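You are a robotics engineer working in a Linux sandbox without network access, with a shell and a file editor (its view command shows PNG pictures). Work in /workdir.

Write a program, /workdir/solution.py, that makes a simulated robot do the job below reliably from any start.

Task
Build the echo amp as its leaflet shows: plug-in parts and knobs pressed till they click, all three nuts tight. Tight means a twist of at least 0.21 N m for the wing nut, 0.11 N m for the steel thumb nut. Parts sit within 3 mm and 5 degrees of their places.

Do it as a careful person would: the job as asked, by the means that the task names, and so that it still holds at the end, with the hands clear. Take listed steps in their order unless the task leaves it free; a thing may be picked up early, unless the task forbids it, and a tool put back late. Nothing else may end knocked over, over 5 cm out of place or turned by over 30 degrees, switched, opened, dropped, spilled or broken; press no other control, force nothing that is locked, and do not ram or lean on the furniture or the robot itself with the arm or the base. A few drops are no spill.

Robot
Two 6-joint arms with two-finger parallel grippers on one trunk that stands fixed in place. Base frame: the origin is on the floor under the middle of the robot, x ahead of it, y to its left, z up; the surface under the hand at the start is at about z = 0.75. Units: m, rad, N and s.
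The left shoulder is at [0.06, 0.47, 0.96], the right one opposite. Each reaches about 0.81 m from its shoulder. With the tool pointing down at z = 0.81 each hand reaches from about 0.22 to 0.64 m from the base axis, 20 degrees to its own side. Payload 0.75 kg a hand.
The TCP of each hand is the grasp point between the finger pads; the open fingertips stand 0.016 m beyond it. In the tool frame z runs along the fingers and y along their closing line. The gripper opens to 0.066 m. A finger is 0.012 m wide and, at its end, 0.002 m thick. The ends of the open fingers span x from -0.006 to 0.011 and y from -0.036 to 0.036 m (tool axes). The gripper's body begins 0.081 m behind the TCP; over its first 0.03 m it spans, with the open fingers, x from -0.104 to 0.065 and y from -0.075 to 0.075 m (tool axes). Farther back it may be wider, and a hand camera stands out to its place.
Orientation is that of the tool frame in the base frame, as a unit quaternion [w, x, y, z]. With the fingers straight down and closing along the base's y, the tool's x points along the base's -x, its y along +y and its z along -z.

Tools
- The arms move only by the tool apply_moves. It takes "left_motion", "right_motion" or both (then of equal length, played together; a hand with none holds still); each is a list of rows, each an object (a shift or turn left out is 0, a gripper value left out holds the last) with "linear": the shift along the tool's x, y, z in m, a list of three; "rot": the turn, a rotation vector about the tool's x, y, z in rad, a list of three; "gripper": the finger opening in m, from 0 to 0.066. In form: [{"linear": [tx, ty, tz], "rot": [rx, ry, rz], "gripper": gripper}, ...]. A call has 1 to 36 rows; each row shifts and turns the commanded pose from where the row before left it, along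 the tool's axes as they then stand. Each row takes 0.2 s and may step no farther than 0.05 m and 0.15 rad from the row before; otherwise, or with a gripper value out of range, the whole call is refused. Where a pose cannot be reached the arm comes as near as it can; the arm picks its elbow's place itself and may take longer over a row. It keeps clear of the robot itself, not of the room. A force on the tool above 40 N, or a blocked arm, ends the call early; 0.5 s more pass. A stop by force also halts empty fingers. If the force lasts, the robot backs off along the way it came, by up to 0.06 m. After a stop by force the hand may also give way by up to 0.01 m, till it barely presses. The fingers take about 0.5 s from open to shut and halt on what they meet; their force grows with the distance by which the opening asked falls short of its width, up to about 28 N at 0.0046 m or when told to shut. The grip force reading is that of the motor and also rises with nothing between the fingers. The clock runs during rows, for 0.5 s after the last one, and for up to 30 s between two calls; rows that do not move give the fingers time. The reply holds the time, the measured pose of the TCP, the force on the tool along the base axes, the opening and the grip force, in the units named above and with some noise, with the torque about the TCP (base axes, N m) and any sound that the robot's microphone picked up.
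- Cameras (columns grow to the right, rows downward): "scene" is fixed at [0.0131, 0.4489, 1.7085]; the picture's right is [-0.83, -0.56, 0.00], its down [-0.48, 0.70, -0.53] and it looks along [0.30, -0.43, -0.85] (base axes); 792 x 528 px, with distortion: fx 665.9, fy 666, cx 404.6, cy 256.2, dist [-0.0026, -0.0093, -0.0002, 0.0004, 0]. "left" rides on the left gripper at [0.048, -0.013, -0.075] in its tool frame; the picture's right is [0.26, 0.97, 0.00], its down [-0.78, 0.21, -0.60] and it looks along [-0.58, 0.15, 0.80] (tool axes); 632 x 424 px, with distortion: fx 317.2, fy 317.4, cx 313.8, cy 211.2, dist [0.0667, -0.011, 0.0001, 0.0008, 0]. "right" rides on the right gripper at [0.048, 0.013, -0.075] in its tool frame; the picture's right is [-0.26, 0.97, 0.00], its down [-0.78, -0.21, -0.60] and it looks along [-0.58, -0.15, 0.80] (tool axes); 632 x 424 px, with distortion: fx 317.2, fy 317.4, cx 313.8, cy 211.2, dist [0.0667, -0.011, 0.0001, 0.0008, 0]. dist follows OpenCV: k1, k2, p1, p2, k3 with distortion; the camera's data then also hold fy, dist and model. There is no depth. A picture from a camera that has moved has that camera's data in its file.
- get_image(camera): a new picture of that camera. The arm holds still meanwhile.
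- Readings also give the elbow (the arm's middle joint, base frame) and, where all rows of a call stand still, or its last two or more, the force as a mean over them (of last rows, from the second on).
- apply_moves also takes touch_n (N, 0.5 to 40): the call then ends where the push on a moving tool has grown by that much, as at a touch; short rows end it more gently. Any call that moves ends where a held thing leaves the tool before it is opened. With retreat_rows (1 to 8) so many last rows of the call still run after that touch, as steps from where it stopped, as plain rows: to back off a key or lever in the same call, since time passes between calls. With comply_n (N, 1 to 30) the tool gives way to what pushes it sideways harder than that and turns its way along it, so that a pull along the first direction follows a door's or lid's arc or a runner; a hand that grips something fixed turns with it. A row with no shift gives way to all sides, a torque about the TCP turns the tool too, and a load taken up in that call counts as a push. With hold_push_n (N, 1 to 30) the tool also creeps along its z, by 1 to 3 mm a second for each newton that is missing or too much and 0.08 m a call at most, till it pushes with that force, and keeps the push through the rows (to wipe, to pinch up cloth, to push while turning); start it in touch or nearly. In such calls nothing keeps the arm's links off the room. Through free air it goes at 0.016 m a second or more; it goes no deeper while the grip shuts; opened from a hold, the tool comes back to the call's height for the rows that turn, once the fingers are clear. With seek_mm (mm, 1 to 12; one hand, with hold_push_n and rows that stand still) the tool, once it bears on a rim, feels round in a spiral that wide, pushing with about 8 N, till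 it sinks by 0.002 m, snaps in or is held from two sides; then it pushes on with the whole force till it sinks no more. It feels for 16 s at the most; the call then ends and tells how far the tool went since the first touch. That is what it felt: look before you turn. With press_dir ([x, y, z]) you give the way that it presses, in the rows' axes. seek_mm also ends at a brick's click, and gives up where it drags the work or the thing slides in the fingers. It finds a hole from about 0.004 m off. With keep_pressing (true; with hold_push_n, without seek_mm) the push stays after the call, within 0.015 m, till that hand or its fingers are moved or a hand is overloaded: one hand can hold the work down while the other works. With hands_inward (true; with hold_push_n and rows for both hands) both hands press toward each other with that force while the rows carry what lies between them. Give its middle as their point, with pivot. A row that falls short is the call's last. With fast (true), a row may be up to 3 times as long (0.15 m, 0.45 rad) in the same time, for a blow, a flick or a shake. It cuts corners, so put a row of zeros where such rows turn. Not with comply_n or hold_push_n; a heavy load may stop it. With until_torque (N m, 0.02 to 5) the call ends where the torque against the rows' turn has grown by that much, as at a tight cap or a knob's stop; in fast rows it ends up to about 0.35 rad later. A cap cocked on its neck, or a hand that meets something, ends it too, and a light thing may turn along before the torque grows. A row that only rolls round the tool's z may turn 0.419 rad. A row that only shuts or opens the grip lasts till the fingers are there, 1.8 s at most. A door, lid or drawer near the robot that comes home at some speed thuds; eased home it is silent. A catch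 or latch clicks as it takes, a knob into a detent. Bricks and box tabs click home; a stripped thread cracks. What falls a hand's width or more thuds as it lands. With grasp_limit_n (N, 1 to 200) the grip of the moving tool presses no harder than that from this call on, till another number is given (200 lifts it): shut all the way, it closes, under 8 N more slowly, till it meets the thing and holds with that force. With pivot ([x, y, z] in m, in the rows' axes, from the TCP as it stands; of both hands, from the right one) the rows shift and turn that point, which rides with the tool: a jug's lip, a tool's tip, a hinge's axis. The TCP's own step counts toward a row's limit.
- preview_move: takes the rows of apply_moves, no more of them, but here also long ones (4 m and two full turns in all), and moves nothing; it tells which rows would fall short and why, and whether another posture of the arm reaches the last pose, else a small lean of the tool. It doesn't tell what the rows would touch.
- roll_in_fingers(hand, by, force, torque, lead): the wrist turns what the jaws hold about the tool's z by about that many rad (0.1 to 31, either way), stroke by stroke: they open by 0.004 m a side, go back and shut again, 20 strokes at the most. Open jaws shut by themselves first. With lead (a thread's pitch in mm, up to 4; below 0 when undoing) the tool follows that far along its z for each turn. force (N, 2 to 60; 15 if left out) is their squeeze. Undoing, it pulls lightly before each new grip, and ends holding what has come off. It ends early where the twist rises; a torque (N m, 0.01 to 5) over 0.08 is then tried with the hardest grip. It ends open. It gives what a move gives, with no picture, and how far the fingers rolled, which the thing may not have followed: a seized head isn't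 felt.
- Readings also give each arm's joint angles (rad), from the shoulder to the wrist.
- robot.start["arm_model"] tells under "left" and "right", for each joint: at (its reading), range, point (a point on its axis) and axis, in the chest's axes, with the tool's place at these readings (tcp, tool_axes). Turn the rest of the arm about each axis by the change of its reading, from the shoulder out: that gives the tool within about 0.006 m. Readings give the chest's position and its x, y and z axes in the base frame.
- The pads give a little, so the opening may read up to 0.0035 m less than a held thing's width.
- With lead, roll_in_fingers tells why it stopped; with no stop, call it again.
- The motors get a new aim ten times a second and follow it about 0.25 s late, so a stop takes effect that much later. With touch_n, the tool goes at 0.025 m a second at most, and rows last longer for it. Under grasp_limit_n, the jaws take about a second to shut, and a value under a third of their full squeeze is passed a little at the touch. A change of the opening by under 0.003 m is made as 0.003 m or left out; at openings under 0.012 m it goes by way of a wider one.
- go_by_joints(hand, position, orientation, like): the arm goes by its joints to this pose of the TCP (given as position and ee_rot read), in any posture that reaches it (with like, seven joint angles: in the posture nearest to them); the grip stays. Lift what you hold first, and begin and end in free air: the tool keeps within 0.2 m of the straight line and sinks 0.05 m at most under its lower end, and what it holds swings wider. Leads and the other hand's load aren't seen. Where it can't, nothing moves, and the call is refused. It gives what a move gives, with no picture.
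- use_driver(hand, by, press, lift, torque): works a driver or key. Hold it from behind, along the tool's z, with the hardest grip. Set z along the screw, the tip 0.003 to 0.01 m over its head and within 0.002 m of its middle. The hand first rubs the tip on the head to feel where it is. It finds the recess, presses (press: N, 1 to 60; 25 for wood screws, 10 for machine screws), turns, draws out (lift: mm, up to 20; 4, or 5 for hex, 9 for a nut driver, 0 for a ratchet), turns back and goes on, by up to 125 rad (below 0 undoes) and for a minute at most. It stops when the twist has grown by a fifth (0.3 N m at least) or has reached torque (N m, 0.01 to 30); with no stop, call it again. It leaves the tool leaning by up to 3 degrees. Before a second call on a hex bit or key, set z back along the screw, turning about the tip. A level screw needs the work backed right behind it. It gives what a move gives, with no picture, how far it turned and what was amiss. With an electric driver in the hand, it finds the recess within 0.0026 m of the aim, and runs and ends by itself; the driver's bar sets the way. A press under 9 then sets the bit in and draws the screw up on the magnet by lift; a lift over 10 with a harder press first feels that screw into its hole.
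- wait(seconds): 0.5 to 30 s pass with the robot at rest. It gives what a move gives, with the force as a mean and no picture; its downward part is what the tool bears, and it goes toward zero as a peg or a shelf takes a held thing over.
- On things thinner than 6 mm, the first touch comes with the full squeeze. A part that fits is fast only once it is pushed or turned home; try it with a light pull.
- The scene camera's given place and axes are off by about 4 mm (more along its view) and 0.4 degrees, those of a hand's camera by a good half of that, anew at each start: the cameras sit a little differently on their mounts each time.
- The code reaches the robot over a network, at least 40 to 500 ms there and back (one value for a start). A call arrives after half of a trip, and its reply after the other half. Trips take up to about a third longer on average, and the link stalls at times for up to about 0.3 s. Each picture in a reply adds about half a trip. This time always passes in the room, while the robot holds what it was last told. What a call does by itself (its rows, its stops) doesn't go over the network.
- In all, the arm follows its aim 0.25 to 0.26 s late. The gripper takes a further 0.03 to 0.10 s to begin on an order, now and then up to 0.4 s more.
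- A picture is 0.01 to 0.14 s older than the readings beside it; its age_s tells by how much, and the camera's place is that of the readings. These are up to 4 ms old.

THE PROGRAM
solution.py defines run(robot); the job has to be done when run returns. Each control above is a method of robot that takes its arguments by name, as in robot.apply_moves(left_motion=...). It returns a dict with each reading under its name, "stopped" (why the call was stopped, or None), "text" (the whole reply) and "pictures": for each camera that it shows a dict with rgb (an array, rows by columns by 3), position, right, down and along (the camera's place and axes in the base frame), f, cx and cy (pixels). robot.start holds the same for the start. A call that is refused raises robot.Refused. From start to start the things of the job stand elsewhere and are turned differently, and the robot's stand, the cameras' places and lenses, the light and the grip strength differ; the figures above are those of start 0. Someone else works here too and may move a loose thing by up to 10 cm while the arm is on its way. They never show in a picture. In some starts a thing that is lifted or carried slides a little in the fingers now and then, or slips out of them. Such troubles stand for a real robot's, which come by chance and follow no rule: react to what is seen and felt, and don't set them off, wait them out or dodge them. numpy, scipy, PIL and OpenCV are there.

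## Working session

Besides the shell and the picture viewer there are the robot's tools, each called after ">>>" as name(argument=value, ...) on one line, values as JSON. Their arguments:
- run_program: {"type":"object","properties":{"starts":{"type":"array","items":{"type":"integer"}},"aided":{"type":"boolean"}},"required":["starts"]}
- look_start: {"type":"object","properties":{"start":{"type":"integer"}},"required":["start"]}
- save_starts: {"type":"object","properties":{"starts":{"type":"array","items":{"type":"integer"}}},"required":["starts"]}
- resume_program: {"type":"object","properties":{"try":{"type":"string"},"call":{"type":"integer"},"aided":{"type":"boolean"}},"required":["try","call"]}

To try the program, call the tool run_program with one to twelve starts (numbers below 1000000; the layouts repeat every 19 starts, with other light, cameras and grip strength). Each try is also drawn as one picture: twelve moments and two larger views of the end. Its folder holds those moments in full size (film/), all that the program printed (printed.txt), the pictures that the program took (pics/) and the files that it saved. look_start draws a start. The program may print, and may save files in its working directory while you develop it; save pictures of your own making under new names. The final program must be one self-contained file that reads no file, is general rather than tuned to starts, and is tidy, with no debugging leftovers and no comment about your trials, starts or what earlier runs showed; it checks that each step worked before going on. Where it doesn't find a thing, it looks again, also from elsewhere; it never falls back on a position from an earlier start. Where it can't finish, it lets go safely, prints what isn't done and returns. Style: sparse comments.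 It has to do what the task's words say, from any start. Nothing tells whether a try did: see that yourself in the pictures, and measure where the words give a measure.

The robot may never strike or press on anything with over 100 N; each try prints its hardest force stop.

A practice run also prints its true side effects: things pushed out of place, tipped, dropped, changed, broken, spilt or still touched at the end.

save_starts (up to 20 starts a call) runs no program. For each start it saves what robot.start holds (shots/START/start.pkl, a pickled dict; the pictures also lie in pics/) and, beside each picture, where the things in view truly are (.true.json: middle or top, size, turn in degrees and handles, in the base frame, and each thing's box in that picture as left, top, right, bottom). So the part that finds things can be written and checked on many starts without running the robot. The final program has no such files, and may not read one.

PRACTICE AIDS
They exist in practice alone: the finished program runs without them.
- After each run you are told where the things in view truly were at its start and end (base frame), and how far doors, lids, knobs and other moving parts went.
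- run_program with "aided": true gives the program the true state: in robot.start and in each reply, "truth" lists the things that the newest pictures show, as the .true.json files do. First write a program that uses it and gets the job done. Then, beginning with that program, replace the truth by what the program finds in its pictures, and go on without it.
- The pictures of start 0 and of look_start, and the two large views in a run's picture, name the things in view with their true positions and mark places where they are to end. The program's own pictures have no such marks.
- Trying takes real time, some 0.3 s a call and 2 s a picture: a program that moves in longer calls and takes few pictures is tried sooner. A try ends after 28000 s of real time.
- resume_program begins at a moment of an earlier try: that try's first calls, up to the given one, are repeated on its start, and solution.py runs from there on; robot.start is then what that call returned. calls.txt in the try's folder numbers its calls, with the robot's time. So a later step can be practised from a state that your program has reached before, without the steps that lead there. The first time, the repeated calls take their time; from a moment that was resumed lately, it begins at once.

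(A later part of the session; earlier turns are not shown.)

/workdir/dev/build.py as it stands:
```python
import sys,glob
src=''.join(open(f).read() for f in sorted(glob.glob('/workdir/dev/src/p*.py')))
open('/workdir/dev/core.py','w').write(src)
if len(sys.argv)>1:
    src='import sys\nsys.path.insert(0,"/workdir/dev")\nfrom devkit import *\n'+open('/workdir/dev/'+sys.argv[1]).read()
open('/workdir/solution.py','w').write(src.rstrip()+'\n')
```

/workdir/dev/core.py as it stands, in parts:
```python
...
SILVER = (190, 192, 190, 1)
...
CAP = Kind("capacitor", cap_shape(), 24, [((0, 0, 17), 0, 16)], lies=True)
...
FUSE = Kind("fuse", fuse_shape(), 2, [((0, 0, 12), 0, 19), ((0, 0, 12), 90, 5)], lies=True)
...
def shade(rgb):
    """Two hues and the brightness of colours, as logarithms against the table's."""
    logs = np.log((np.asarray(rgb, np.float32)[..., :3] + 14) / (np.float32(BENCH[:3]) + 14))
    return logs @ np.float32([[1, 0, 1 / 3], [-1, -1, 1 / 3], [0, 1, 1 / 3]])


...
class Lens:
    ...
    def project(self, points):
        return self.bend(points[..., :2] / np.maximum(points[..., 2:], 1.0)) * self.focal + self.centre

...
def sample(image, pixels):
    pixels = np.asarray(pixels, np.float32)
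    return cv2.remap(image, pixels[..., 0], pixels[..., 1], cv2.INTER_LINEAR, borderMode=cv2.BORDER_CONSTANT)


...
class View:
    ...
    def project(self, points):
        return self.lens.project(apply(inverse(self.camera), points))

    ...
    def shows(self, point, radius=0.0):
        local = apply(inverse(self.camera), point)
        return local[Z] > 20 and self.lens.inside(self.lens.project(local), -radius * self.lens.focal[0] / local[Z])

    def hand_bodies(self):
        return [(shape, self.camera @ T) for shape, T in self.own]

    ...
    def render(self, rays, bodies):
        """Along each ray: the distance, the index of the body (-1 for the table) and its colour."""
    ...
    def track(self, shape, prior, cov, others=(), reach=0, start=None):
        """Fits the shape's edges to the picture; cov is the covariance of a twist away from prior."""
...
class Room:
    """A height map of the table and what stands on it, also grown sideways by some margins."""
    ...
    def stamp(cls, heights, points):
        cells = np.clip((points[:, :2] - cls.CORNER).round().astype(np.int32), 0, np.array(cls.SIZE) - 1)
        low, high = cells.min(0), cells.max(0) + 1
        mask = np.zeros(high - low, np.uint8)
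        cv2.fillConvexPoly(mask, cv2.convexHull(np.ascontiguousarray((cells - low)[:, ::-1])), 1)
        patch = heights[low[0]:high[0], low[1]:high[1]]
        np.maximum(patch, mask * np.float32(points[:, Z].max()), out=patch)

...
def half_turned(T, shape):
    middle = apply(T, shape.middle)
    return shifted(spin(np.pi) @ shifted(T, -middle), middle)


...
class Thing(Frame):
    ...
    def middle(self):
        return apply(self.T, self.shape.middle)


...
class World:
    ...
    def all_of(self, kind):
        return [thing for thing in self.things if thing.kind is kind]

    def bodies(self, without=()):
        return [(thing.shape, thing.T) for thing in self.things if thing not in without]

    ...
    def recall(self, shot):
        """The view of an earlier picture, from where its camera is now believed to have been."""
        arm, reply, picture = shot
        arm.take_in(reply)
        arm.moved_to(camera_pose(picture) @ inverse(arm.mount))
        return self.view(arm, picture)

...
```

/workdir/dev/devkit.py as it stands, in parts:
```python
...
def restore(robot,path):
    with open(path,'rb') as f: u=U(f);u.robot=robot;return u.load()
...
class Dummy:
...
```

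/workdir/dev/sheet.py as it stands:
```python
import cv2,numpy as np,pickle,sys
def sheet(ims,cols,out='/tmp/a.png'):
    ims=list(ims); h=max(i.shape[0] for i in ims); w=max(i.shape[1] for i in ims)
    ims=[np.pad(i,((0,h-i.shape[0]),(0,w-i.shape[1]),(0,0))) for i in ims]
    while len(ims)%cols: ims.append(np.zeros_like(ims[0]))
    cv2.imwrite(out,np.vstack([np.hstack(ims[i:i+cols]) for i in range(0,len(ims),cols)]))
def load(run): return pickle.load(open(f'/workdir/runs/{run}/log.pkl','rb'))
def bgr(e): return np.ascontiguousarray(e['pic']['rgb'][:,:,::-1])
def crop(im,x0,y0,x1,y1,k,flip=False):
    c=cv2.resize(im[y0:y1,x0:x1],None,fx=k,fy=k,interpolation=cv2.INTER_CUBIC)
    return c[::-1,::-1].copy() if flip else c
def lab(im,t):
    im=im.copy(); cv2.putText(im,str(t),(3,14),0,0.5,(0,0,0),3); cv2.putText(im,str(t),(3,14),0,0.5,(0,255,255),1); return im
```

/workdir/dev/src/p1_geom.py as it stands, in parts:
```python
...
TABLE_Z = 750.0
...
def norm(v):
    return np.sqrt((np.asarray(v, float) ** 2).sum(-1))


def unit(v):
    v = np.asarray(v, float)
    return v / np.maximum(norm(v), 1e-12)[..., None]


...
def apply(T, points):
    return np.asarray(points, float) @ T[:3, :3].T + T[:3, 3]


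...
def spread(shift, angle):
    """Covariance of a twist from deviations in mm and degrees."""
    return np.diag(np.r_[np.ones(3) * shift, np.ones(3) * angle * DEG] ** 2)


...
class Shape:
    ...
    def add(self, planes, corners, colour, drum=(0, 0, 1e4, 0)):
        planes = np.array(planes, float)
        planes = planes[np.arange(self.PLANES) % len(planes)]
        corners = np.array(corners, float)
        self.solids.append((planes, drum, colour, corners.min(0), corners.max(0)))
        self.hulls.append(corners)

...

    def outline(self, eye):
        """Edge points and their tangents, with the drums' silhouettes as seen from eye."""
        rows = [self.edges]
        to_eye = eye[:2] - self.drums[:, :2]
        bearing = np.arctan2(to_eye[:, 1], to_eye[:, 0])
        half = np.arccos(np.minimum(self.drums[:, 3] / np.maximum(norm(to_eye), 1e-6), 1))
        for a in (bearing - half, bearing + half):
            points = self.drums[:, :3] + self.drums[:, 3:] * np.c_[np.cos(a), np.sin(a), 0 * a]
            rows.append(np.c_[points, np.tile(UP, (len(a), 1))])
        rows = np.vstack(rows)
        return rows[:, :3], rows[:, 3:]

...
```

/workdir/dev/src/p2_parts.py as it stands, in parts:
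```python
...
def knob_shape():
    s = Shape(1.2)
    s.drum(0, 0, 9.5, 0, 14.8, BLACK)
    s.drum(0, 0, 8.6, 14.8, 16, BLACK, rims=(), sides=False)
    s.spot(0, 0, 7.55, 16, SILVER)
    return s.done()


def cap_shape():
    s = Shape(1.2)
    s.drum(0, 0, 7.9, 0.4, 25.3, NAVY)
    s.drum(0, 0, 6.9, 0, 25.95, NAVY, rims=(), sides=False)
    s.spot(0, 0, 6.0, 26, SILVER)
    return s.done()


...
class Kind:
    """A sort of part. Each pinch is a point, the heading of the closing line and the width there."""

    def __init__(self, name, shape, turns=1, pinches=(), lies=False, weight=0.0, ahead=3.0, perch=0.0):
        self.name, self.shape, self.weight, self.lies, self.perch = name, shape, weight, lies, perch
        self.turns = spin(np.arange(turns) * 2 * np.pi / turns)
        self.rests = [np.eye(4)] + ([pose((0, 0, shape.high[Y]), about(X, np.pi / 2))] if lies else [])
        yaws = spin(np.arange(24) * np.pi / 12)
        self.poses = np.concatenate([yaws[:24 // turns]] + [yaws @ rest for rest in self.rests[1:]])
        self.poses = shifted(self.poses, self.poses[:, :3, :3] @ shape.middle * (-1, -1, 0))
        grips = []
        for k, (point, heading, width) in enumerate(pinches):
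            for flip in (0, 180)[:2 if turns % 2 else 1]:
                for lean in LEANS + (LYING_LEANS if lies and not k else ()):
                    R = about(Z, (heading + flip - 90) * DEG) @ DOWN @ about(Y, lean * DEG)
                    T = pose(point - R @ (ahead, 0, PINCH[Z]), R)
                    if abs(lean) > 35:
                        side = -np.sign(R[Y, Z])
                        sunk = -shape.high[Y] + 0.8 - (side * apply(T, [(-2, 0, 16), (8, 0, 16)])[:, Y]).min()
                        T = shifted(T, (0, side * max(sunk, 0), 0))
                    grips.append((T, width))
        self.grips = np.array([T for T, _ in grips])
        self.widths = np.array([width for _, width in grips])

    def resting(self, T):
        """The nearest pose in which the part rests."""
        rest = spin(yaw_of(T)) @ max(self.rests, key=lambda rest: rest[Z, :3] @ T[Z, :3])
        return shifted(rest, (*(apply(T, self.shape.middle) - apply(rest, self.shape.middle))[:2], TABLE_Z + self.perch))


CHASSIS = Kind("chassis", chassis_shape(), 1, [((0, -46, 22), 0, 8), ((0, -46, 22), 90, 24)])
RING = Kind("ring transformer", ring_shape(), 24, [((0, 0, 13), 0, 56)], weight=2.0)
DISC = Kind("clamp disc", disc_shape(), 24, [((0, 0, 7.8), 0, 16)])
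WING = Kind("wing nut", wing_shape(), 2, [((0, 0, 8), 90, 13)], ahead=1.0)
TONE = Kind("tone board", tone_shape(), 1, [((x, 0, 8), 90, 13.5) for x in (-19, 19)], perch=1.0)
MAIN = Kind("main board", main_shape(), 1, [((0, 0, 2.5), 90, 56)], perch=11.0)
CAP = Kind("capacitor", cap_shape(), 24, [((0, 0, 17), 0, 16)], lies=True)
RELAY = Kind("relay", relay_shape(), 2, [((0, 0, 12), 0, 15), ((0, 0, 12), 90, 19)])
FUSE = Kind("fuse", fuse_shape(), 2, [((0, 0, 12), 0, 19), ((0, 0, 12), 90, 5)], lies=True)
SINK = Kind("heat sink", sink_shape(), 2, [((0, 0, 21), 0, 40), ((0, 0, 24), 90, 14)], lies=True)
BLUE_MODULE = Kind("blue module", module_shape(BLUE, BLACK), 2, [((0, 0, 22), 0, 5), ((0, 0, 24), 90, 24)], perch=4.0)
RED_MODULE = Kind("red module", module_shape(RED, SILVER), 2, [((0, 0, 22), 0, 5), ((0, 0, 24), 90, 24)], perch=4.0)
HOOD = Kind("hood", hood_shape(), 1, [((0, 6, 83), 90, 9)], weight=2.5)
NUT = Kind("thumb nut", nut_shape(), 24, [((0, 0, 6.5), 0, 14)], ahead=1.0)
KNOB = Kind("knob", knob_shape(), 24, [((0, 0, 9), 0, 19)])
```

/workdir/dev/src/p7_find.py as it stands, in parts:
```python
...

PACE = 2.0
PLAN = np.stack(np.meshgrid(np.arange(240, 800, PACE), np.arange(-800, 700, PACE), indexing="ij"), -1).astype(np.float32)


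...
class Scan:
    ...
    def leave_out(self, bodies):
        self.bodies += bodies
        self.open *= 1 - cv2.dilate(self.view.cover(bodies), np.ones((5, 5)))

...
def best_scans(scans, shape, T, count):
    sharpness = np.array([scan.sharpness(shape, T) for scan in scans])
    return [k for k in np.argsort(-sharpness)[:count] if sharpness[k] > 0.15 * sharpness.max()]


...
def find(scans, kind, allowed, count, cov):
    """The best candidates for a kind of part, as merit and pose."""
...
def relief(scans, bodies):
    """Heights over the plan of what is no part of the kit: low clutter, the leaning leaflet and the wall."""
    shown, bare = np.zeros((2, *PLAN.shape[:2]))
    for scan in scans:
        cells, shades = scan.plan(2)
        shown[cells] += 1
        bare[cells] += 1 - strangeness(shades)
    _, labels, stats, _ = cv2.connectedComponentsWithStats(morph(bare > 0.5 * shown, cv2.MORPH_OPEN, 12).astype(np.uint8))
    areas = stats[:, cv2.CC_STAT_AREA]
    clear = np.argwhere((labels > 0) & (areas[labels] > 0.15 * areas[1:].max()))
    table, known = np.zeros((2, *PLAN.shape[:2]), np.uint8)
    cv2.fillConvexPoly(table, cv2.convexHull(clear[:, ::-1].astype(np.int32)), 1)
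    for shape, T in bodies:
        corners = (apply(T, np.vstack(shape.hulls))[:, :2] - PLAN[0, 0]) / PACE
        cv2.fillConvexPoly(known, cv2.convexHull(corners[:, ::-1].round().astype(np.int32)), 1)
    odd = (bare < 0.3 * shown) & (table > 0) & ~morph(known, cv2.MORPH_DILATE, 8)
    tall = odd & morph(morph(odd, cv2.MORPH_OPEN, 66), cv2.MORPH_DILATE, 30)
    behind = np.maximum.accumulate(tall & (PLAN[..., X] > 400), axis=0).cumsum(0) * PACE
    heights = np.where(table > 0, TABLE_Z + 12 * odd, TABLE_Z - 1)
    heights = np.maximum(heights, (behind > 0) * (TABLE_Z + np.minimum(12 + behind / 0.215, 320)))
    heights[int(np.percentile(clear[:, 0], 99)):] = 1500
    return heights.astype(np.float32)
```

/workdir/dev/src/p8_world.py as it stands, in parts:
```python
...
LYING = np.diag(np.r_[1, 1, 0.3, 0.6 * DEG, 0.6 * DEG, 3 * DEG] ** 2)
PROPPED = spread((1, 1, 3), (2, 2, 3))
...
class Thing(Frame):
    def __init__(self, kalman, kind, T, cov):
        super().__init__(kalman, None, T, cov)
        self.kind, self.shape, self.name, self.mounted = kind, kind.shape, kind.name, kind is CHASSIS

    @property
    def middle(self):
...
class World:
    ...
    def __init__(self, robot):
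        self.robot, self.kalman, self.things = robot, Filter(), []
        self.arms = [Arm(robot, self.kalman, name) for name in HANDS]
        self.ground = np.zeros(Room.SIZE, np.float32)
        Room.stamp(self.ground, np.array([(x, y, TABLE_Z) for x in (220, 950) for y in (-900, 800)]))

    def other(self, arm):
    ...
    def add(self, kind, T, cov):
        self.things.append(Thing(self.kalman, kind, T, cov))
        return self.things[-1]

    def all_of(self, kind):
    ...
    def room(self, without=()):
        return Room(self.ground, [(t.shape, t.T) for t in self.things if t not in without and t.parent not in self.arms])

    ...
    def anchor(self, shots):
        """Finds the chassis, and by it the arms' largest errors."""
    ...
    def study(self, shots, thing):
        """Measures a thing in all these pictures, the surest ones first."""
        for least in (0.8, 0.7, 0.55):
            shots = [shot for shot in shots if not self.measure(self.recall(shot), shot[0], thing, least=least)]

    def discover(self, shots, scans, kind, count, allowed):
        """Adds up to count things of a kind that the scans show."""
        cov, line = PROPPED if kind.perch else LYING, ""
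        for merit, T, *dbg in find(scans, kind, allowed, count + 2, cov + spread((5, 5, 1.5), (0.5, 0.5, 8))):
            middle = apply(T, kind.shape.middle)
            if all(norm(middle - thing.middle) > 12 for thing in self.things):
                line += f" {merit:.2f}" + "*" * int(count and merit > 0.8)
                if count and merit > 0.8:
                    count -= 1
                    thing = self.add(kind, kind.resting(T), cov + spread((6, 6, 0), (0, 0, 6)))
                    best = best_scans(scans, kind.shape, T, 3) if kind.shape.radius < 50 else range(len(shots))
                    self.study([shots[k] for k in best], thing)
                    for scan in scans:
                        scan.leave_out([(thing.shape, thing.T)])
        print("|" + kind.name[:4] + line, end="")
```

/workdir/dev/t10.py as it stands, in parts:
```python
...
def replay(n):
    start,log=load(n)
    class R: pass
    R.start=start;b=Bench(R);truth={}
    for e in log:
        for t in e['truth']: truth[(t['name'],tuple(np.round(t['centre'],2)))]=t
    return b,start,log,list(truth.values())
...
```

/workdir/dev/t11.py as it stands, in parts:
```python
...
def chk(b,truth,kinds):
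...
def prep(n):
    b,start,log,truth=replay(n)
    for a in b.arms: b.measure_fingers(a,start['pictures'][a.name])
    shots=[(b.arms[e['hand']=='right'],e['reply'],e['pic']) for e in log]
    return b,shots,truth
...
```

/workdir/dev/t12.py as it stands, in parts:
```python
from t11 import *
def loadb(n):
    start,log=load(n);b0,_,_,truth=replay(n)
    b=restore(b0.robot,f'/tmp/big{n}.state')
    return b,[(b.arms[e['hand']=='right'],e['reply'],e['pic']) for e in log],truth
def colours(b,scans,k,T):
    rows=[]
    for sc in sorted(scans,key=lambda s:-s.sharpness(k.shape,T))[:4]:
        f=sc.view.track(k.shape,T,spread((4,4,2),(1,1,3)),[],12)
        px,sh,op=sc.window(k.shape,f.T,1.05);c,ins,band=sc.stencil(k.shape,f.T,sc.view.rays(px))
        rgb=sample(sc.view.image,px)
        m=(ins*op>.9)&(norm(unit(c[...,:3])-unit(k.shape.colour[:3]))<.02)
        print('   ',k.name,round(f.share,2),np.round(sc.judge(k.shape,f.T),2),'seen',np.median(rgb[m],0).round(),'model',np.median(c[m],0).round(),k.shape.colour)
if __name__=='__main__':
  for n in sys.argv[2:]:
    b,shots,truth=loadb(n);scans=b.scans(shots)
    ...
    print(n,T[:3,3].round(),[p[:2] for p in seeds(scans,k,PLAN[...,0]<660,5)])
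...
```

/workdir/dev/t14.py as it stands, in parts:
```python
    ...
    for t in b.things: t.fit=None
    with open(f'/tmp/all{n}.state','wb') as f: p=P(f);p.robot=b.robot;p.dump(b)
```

```bash
cd /workdir/dev; cat > t17.py <<'E'
from t12 import *
from sheet import sheet,lab
def loada(n):
    start,log=load(n);b0,_,_,truth=replay(n)
    b=restore(b0.robot,f'/tmp/all{n}.state')
    return b,[(b.arms[e['hand']=='right'],e['reply'],e['pic']) for e in log],truth
MARKS={CAP:([(x,y,26) for x in(-2,2) for y in (-2,2)],[(x,7.5,z) for x in(-2.5,2.5) for z in (6,20)]),FUSE:([(x,0,17) for x in(-5.6,-4.4,4.4,5.6)],[(x,0,17) for x in(-1.5,-.5,.5,1.5)])}
if __name__=='__main__':
  ims=[]
  for n in sys.argv[2:]:
    b,shots,truth=loada(n);views=[b.recall(s) for s in shots];k=KINDS[sys.argv[1]]
    for t in b.all_of(k):
        line=f'{n} {t.middle[:2].round()}'
        for T in (t.T,half_turned(t.T,k.shape)):
            rows=[]
            for v in views:
                marks,refs=(apply(T,p) for p in MARKS[k]);way=v.camera[:3,3]-marks.mean(0);facing=unit(way)@T[:3,Z]
                if facing<.35 or not v.shows(marks.mean(0),-10): continue
                others=b.bodies([t])
                if (v.render(unit(marks-v.camera[:3,3]),others+v.hand_bodies())[0]<norm(way)).any(): continue
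                f=v.track(k.shape,T,spread(2,2),others,5)
                if f.share<.7: continue
                m,r=(shade(sample(v.image,v.project(apply(f.T,p))[None])[0].mean(0)) for p in MARKS[k])
                d=shade(SILVER)-shade(k.shape.colour)
                rows.append((facing/norm(way)*317,(m-r)@d/(d@d),v,f.T))
            rows.sort(key=lambda r:-r[0]);line+=' | '+' '.join(f'{w:.1f}:{e:.2f}' for w,e,*_ in rows[:4])
            if rows:
                v,F=rows[0][2:];c=v.project(apply(F,k.shape.middle));r=int(k.shape.radius*317/norm(v.camera[:3,3]-t.middle)*1.2)
                im=cv2.getRectSubPix(np.clip(v.image,0,255).astype(np.uint8),(2*r,2*r),tuple(map(float,c)))[:,:,::-1]
                ims.append(lab(cv2.resize(im,(110,110),interpolation=cv2.INTER_CUBIC),f'{rows[0][1]:.2f}'))
            else: ims.append(np.zeros((110,110,3),np.uint8))
        print(line)
  sheet(ims,12)
E
python3 t17.py capacitor 20 21 22 23 24 26 31 32 33 34 35 37; cp /tmp/a.png /tmp/b.png; python3 t17.py fuse 20 21 22 23 24 26 31 32 33 34 35 37;  python3 -c "
import cv2,numpy as np
a=cv2.imread('/tmp/a.png');b=cv2.imread('/tmp/b.png');cv2.imwrite('/tmp/a.png',np.vstack([b,a]))"
```

```text
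20 [ 499. -410.] | 0.5:-0.17 0.5:-0.06 0.4:-0.33 0.4:-0.59 | 0.3:0.66
20 [ 411. -368.] |  | 0.5:-0.28 0.4:-0.29 0.3:-0.50 0.3:0.59
21 [ 287. -354.] | 0.4:0.68 | 
21 [ 561. -272.] | 0.4:0.10 | 0.5:0.76 0.5:0.62 0.4:0.48 0.4:0.36
22 [ 470. -279.] | 0.6:-0.12 0.6:-0.25 0.5:0.09 0.4:-0.11 | 
22 [383. -97.] | 0.5:-0.16 | 0.5:0.66 0.3:0.26
23 [ 594. -286.] | 0.5:-0.07 0.5:-0.17 0.5:-0.28 0.5:-0.32 | 
23 [ 319. -131.] | 0.4:0.58 | 
24 [ 475. -310.] | 0.6:0.86 0.4:0.79 0.4:0.72 | 0.5:-0.14 0.3:-0.57
24 [ 292. -156.] | 0.4:0.68 | 
26 [ 579. -398.] | 0.6:0.80 0.5:0.77 0.5:0.71 0.4:0.83 | 
26 [ 560. -278.] | 0.6:0.65 0.6:0.72 0.5:0.70 0.5:0.76 | 
31 [ 344. -146.] | 0.5:1.09 | 0.5:-0.26 0.4:-0.38
31 [ 575. -323.] | 0.5:0.87 | 0.4:-0.10 0.4:-0.63 0.3:-0.75 0.3:-0.81
32 [ 355. -444.] |  | 0.5:-0.17 0.5:-0.23 0.4:-0.44 0.4:0.08
32 [ 604. -395.] | 0.6:-0.14 0.5:-0.15 0.5:-0.25 0.5:-0.26 | 
33 [333. -39.] |  | 
33 [ 493. -196.] | 0.5:-0.18 0.5:-0.30 0.4:-0.43 0.3:0.33 | 0.6:0.90 0.4:0.79
34 [ 518. -439.] | 0.6:-0.13 0.5:-0.21 0.5:-0.11 0.4:-0.49 | 
34 [ 391. -202.] | 0.4:0.28 | 0.5:0.07 0.4:0.03
35 [ 280. -155.] |  | 
35 [ 287. -360.] |  | 
37 [ 449. -199.] | 0.6:0.83 0.4:0.59 0.4:0.40 0.4:0.61 | 
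37 [ 388. -341.] |  | 0.5:0.77 0.2:0.59
20 [ 617. -210.] |  | 0.5:0.01 0.5:0.07 0.5:-0.02 0.4:0.02
21 [318.  27.] | 0.4:0.27 | 0.4:0.01
22 [ 676. -226.] |  | 0.4:0.09
23 [ 315. -360.] | 0.3:0.26 | 0.5:0.00
24 [ 300. -110.] |  | 
26 [ 702. -248.] |  | 0.5:-0.01 0.4:0.05 0.4:0.04 0.3:-0.01
31 [ 477. -232.] |  | 0.5:-0.00 0.5:-0.01 0.4:0.02 0.4:0.05
32 [ 307. -402.] | 0.4:-0.01 | 
33 [ 454. -274.] |  | 0.5:0.03 0.5:0.06 0.4:0.02
34 [ 474. -402.] | 0.3:0.06 0.2:0.18 0.2:0.27 | 0.5:0.24 0.4:0.09
35 [ 611. -302.] | 0.4:0.06 0.4:-0.06 0.3:0.00 0.3:0.11 | 
37 [ 472. -128.] | 0.5:0.14 0.5:0.34 0.5:0.17 0.3:0.14 | 
```

View /tmp/a.png

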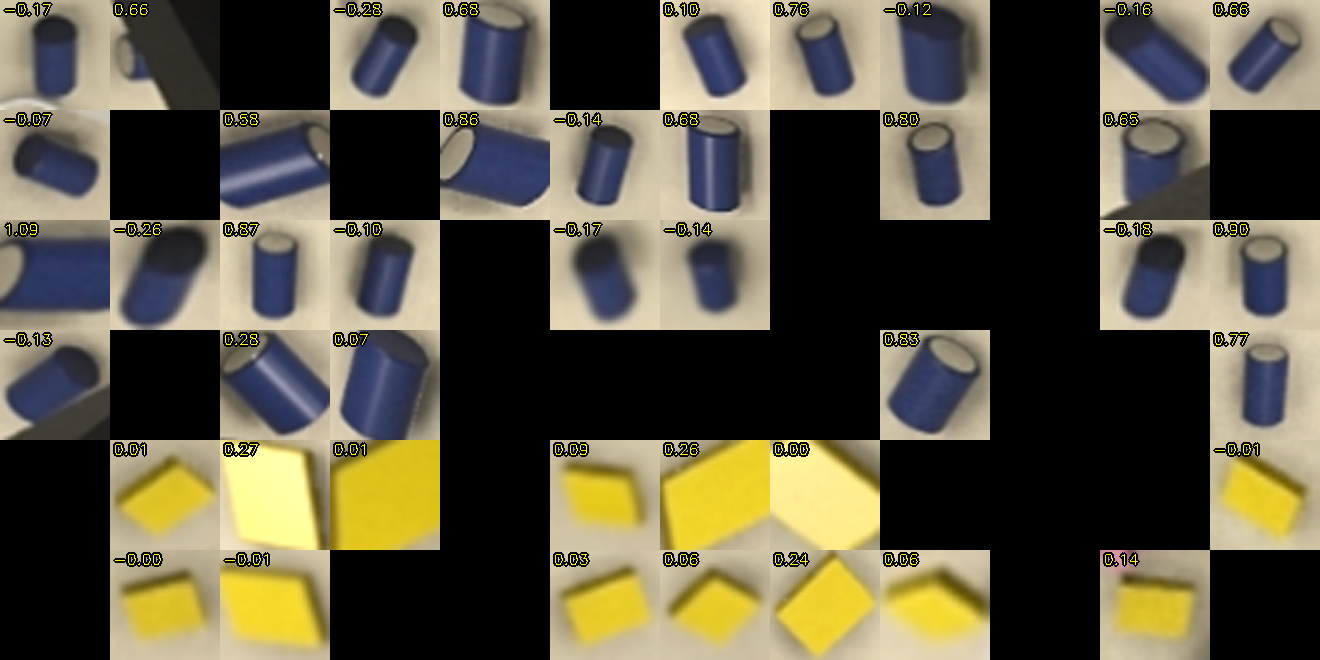

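```bash
cd /workdir
ls runs/0{18,19,20,39}*; cat runs/039*/calls.txt | tail -3; python3 - <<'E'
import json
for n in range(19):
    T=json.load(open(f'/workdir/shots/{n}/pics/000_scene.true.json'))['things']
    f=lambda s:[(round(t['centre'][0]*1000),round(t['centre'][1]*1000),round(t['yaw'])) for t in T if s in t['name']]
    print(n,'ch',f('chassis'),'hood',f('hood'),'main',f('main'),'tone',f('tone'),'blue',f('blue'),'ring',f('ring'))
E
```

```text
runs/018_start0:
calls.txt
film
film.png
joints.log
pics
printed.txt
solution.py

runs/019_start0:
calls.txt
disc.state
dragged.state
film
film.png
joints.log
pics
printed.txt
solution.py
transformer.state
views
wing_on.state

runs/020_start0:
calls.txt
disc.state
film
film.png
joints.log
pics
printed.txt
solution.py
views
wing3.state
wing_on.state

runs/039_start0:
calls.txt
film
film.png
joints.log
knob0.state
knob1.state
knob2.state
knob3.state
pics
printed.txt
solution.py
views
1440 1799.5 s apply_moves
1441 1800.5 s go_by_joints
1442 1800.8 s get_image
0 ch [(466, -30, -88)] hood [(488, 214, 89)] main [(513, -228, -90)] tone [(512, -314, 0)] blue [(311, -207, -108)] ring [(346, 150, -51)]
1 ch [(470, 70, -94)] hood [(470, 344, -95)] main [(489, -134, -92)] tone [(402, -305, -1)] blue [(367, -86, -91)] ring [(318, 172, 83)]
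2 ch [(477, 76, -91)] hood [(445, 420, 94)] main [(491, -127, -86)] tone [(326, -288, 88)] blue [(295, -86, -86)] ring [(308, 159, 76)]
3 ch [(527, 0, -90)] hood [(524, 230, -90)] main [(563, -178, -90)] tone [(418, -391, 99)] blue [(395, -185, -107)] ring [(377, 13, -146)]
4 ch [(442, -30, -88)] hood [(459, 225, -91)] main [(524, -254, -86)] tone [(591, -453, 98)] blue [(388, -224, -92)] ring [(339, 162, -15)]
5 ch [(453, 72, -90)] hood [(473, 327, -90)] main [(525, -117, -91)] tone [(529, -234, 170)] blue [(357, -93, -78)] ring [(330, 153, -103)]
6 ch [(504, -16, -99)] hood [(533, 239, -91)] main [(556, -227, -94)] tone [(369, -483, 94)] blue [(366, -234, -64)] ring [(360, 205, -21)]
7 ch [(518, 74, -97)] hood [(499, 351, -105)] main [(547, -133, -84)] tone [(403, -304, -64)] blue [(393, -135, -86)] ring [(369, 96, 37)]
8 ch [(463, 60, -88)] hood [(483, 332, -90)] main [(489, -137, -89)] tone [(610, -268, 113)] blue [(342, -133, -101)] ring [(308, 195, -32)]
9 ch [(478, 45, -87)] hood [(478, 319, -86)] main [(532, -214, -89)] tone [(432, -158, 87)] blue [(367, -81, -89)] ring [(336, 190, -171)]
10 ch [(447, 32, -80)] hood [(440, 267, -87)] main [(501, -203, -92)] tone [(580, -314, -7)] blue [(357, -150, -76)] ring [(311, 87, 99)]
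11 ch [(466, -17, -84)] hood [(467, 222, -94)] main [(497, -230, -99)] tone [(369, -499, -81)] blue [(377, -171, -89)] ring [(306, -95, -137)]
12 ch [(516, 53, -91)] hood [(495, 331, -89)] main [(547, -132, -85)] tone [(665, -269, -2)] blue [(424, -102, -92)] ring [(356, 69, 174)]
13 ch [(432, -29, -178)] hood [(473, 177, -90)] main [(505, -315, -85)] tone [(433, -162, 156)] blue [(286, -259, -71)] ring [(302, 287, 158)]
14 ch [(418, 112, 174)] hood [(530, 376, -93)] main [(573, -77, -85)] tone [(578, -334, 173)] blue [(418, -43, -87)] ring [(398, 256, 147)]
15 ch [(424, -52, 87)] hood [(460, 178, -86)] main [(504, -266, -92)] tone [(366, -479, 90)] blue [(362, -264, -104)] ring [(334, 144, 13)]
16 ch [(439, -87, 91)] hood [(465, 140, -86)] main [(516, -280, -80)] tone [(349, -402, -89)] blue [(363, -257, -102)] ring [(313, -43, -111)]
17 ch [(454, -15, -101)] hood [(461, 237, -86)] main [(497, -221, -103)] tone [(363, -296, 171)] blue [(312, -104, -108)] ring [(310, 21, 6)]
18 ch [(451, 135, -104)] hood [(473, 377, -90)] main [(513, -78, -90)] tone [(322, -24, 92)] blue [(376, -44, -95)] ring [(399, 530, 4)]
```

```bash
cd /workdir/dev; python3 - <<'E'
s=open('src/p2_parts.py').read()
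s=s.replace('''    """A sort of part. Each pinch is a point, the heading of the closing line and the width there."""

    def __init__(self, name, shape, turns=1, pinches=(), lies=False, weight=0.0, ahead=3.0, perch=0.0):
        self.name, self.shape, self.weight, self.lies, self.perch = name, shape, weight, lies, perch
''','''    """A sort of part. A pinch is a point, the heading of the closing line and the width there.

    The perch is the height of the stand that it comes on. The badge holds silver points of its top, and plain points.
    """

    def __init__(self, name, shape, turns, pinches, lies=False, weight=0.0, ahead=3.0, perch=0.0, badge=None):
        self.name, self.shape, self.weight, self.perch, self.badge = name, shape, weight, perch, badge
''')
s=s.replace('''CAP = Kind("capacitor", cap_shape(), 24, [((0, 0, 17), 0, 16)], lies=True)''','''CAP = Kind("capacitor", cap_shape(), 24, [((0, 0, 17), 0, 16)], lies=True,
           badge=([(x, y, 26) for x in (-2, 2) for y in (-2, 2)], [(x, 7, z) for x in (-3, 3) for z in (6, 20)]))''')
s=s.replace('''((0, 0, 12), 90, 5)], lies=True)''','''((0, 0, 12), 90, 5)], lies=True,
            badge=([(x, 0, 17) for x in (-5.6, -4.4, 4.4, 5.6)], [(x, 0, 17) for x in (-1.5, -0.5, 0.5, 1.5)]))''')
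s=s.replace('''KNOB = Kind("knob", knob_shape(), 24, [((0, 0, 9), 0, 19)])
''','''KNOB = Kind("knob", knob_shape(), 24, [((0, 0, 9), 0, 19)])
# In the order in which they are looked for.
KIT = {HOOD: 1, MAIN: 1, TONE: 1, RING: 1, SINK: 1, DISC: 1, BLUE_MODULE: 1, RED_MODULE: 1, RELAY: 1, CAP: 2, FUSE: 1,
       KNOB: 4, WING: 1, NUT: 2}
''')
open('src/p2_parts.py','w').write(s)

s=open('src/p8_world.py').read()
s=s.replace("""        self.kind, self.shape, self.name, self.mounted = kind, kind.shape, kind.name, kind is CHASSIS
""","""        self.kind, self.shape, self.name, self.mounted = kind, kind.shape, kind.name, kind is CHASSIS
        self.top_known = not kind.badge
""")
s=s.replace("""        self.ground = np.zeros(Room.SIZE, np.float32)
        Room.stamp(self.ground, np.array([(x, y, TABLE_Z) for x in (220, 950) for y in (-900, 800)]))
""","""        self.ground, self.searched = np.full(Room.SIZE, TABLE_Z, np.float32), PLAN[..., X] < 660
        self.lost = []
""")
a=s.index('    def discover');
s=s[:a]+'''    def discover(self, shots, scans, kind):
        \"\"\"Adds the missing things of a kind that the scans show.\"\"\"
        count, cov, line = KIT[kind] - len(self.all_of(kind)), PROPPED if kind.perch else LYING, ""
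        for merit, T, *dbg in find(scans, kind, self.searched, count + 2, cov + ROUGH) if count else ():
            middle = apply(T, kind.shape.middle)
            if all(norm(middle - thing.middle) > 12 for thing in self.things):
                line += f" {merit:.2f}" + "*" * int(count and merit > 0.85)
                if count and merit > 0.85:
                    count -= 1
                    thing = self.add(kind, kind.resting(T), cov + ROUGH * (1, 1, 0, 0, 0, 1))
                    best = best_scans(scans, kind.shape, T, 3) if kind.shape.radius < 50 else range(len(shots))
                    self.study([shots[k] for k in best], thing)
                    for scan in scans:
                        scan.leave_out([(thing.shape, thing.T)])
        print("|" + kind.name[:4] + line if line else "", end="")

    def chart(self, scans):
        \"\"\"Maps what stands on the table besides the kit.\"\"\"
        heights = relief(scans, self.bodies())
        self.searched = (heights >= TABLE_Z) & (heights <= TABLE_Z + CLUTTER)
        cells = [np.clip((Room.CORNER[k] + np.arange(Room.SIZE[k]) - PLAN[0, 0, k]) / PACE + 0.5, 0, PLAN.shape[k] - 1)
                 for k in (X, Y)]
        self.ground = heights[np.ix_(*(axis.astype(int) for axis in cells))]
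        for thing in self.things:
            if thing.kind.perch > 2:
                Room.stamp(self.ground, apply(thing.T, thing.shape.footprint(-6 if thing.kind is MAIN else 4)))

    def take_stock(self, shots):
        \"\"\"Finds the kit in the pictures of a tour, the large parts first, as they teach the arms' errors.\"\"\"
        if not self.things:
            self.anchor(shots)
        for kind in (HOOD, MAIN, TONE):
            self.discover(shots, self.scans(shots), kind)
        scans = self.scans(shots)
        self.chart(scans)
        for kind in KIT:
            self.discover(shots, scans, kind)
        self.chart(scans)

    def missing(self):
        return [kind for kind, count in KIT.items() if len(self.all_of(kind)) < count]


'''
s=s.replace("SLIDE = ","ROUGH = spread((6, 6, 1.5), (0.5, 0.5, 8))\nSLIDE = ",1)
s=s.replace("""        self.things.append(Thing(self.kalman, kind, T, cov))
        return self.things[-1]
""","""        self.things.append(Thing(self.kalman, kind, T, cov))
        return self.things[-1]
""").replace("        self.lost = []\n","")
open('src/p8_world.py','w').write(s)
s=open('src/p7_find.py').read()
s=s.replace("PACE = 2.0\n","PACE = 2.0\nCLUTTER = 12.0\n").replace("TABLE_Z + 12 * odd","TABLE_Z + CLUTTER * odd").replace("np.minimum(12 + behind","np.minimum(CLUTTER + behind")
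s=s.replace("""        corners = (apply(T, np.vstack(shape.hulls))[:, :2] - PLAN[0, 0]) / PACE
""","""        corners = (apply(T, np.vstack(shape.hulls))[:, :2] - PLAN[0, 0]) / PACE
""")
open('src/p7_find.py','w').write(s)
s=open('src/p1_geom.py').read()
s=s.replace('''    def outline(self, eye):''','''    def footprint(self, margin=0.0, count=2):
        """Points round the rectangle that the upright body stands in."""
        xs, ys = (np.linspace(self.low[k] - margin, self.high[k] + margin, count) for k in (X, Y))
        return np.array([(x, y, 0) for x in xs for y in ys if x in xs[[0, -1]] or y in ys[[0, -1]]])

    def outline(self, eye):''')
open('src/p1_geom.py','w').write(s)
E
python3 build.py; cat > t18.py <<'E'
from t11 import *
from sheet import sheet,lab
def draw(b,room=None,extra=()):
    m=(room or b.room()).maps[0];im=np.full(m.shape+(3,),255,np.uint8);im[m<750]=170
    k=m>750;im[k]=cv2.applyColorMap(np.clip((m[k]-750)*2.5+20,0,255).astype(np.uint8),cv2.COLORMAP_JET)[:,0]
    for pts in extra: cv2.polylines(im,[(pts[:,:2]-Room.CORNER)[:,::-1].round().astype(np.int32)],True,(0,0,0),2)
    return cv2.resize(im[100:700,150:1600][::-1,::-1],None,fx=.4,fy=.4,interpolation=cv2.INTER_AREA)
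def dump(b,f):
    for t in b.things: t.fit=None
    with open(f,'wb') as f: p=P(f);p.robot=b.robot;p.dump(b)
if __name__=='__main__':
  for n in sys.argv[1:]:
    b,shots,truth=prep(n);t0=time.time();b.take_stock(shots)
    print('\n  ',n,chk(b,truth,[CHASSIS,*KIT]),len(b.things),round(time.time()-t0));dump(b,f'/tmp/all{n}.state')
E
(python3 t18.py 20 21 22 23 24 26 > /tmp/o1 2>&1 &  python3 t18.py 31 32 33 34 35 37 > /tmp/o2 2>&1; wait); cat /tmp/o1 /tmp/o2 | sed 's/|ring[^|]*//; s/|clam[^|]*//;s/|rela[^|]*//;s/|hood[^|]*//;s/|main[^|]*//;s/|knob[^|]*//;s/|heat[^|]*//' | cut -c1-300
python3 - <<'E'
from t18 import *
sheet([lab(draw(restore(Dummy(),f'/tmp/all{n}.state')),n) for n in (20,21,22,23,24,26,31,32,33,34,35,37)],3)
E
```

```text
|tone 1.27* 0.15 0.14|blue 1.15* 0.61 0.50|red  1.19* 0.38 0.30|capa 1.39* 1.29* 0.82 0.75|fuse 1.65*|wing 1.38* 0.87 0.84|thum 1.36* 1.31* 0.68 0.66
   20  20 71
|tone 1.21* 0.22 0.16|blue 1.23* 0.47 0.47|red  1.09* 0.36 0.26|capa 1.34* 1.34* 0.72 0.65|fuse 1.45* 0.33|wing 1.27* 0.79 0.68|thum 1.24* 1.11* 0.71 0.52
   21  20 66
|tone 1.20* 0.18 0.17|blue 1.00* 0.46 0.45|red  1.03* 0.28 0.27|capa 1.38* 1.25* 0.63 0.38|fuse 1.55* 0.26 0.23|wing 1.22* 0.83 0.82|thum 1.25* 1.20* 0.85 0.78
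   22  20 76
|tone 1.25* 0.22|blue 1.06* 0.51 0.49|red  1.13* 0.33 0.26|capa 1.36* 1.30* 0.76 0.70|fuse 1.32* 0.21 0.19|wing 1.23* 0.91 0.88|thum 1.31* 1.28* 0.86 0.75
   23  capac[-5.  0. -0.]38/-0 20 78
|tone 1.32* 0.21 0.12|blue 1.01* 0.48 0.44|red  1.11* 0.44 0.32|capa 1.44* 1.26* 0.59 0.55|fuse 1.16*|wing 1.31* 0.85 0.83|thum 1.26* 1.12* 0.76 0.71
   24  20 65
|tone 1.12* 0.19 0.14|blue 1.24* 0.45 0.36|red  0.94* 0.36 0.33|capa 1.39* 1.39* 0.66 0.64|fuse 1.58*|wing 1.16* 0.91 0.76|thum 1.20* 1.18* 0.81 0.73
   26  20 70
|tone 1.22* 0.19 0.16|blue 1.07* 0.48 0.47|red  1.15* 0.26 0.26|capa 1.32* 1.32* 0.59 0.48|fuse 1.53*|wing 1.16* 0.79 0.76|thum 1.29* 1.28* 0.72 0.59
   31  20 73
|tone 1.17* 0.06|blue 1.08* 0.36 0.31|red  0.98* 0.26 0.25|capa 1.24* 1.22* 0.62 0.56|fuse 1.32* 0.21|wing 1.38* 0.84 0.78|thum 1.28* 1.25* 0.79 0.61
   32  20 86
|tone 1.28* 0.14 0.07|blue 1.07* 0.66 0.53|red  1.08* 0.39 0.26|capa 1.41* 1.39* 0.59 0.48|fuse 1.60*|wing 1.25* 0.86 0.84|thum 1.40* 1.31* 0.68 0.64
   33  20 69
|tone 1.23* 0.19|blue 1.19* 0.65 0.49|red  1.08* 0.37 0.30|capa 1.36* 1.33* 0.75 0.67|fuse 1.59*|wing 1.35* 0.87 0.76|thum 1.41* 1.23* 0.63 0.59
   34  20 75
|tone 1.09* 0.21 0.14|blue 1.30* 0.62 0.49|red  1.12* 0.40 0.26|capa 1.37* 1.36* 0.78 0.63|fuse 1.44*|wing 1.07* 0.89 0.84|thum 1.35* 1.21* 0.79 0.73
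   35  20 75
|tone 1.32* 0.18 0.17|blue 1.01* 0.41 0.40|red  1.06* 0.37 0.27|capa 1.39* 1.36* 0.59 0.56|fuse 1.43* 0.04|wing 1.11* 0.94 0.83|thum 1.39* 1.10* 0.85 0.71
   37  20 68
```

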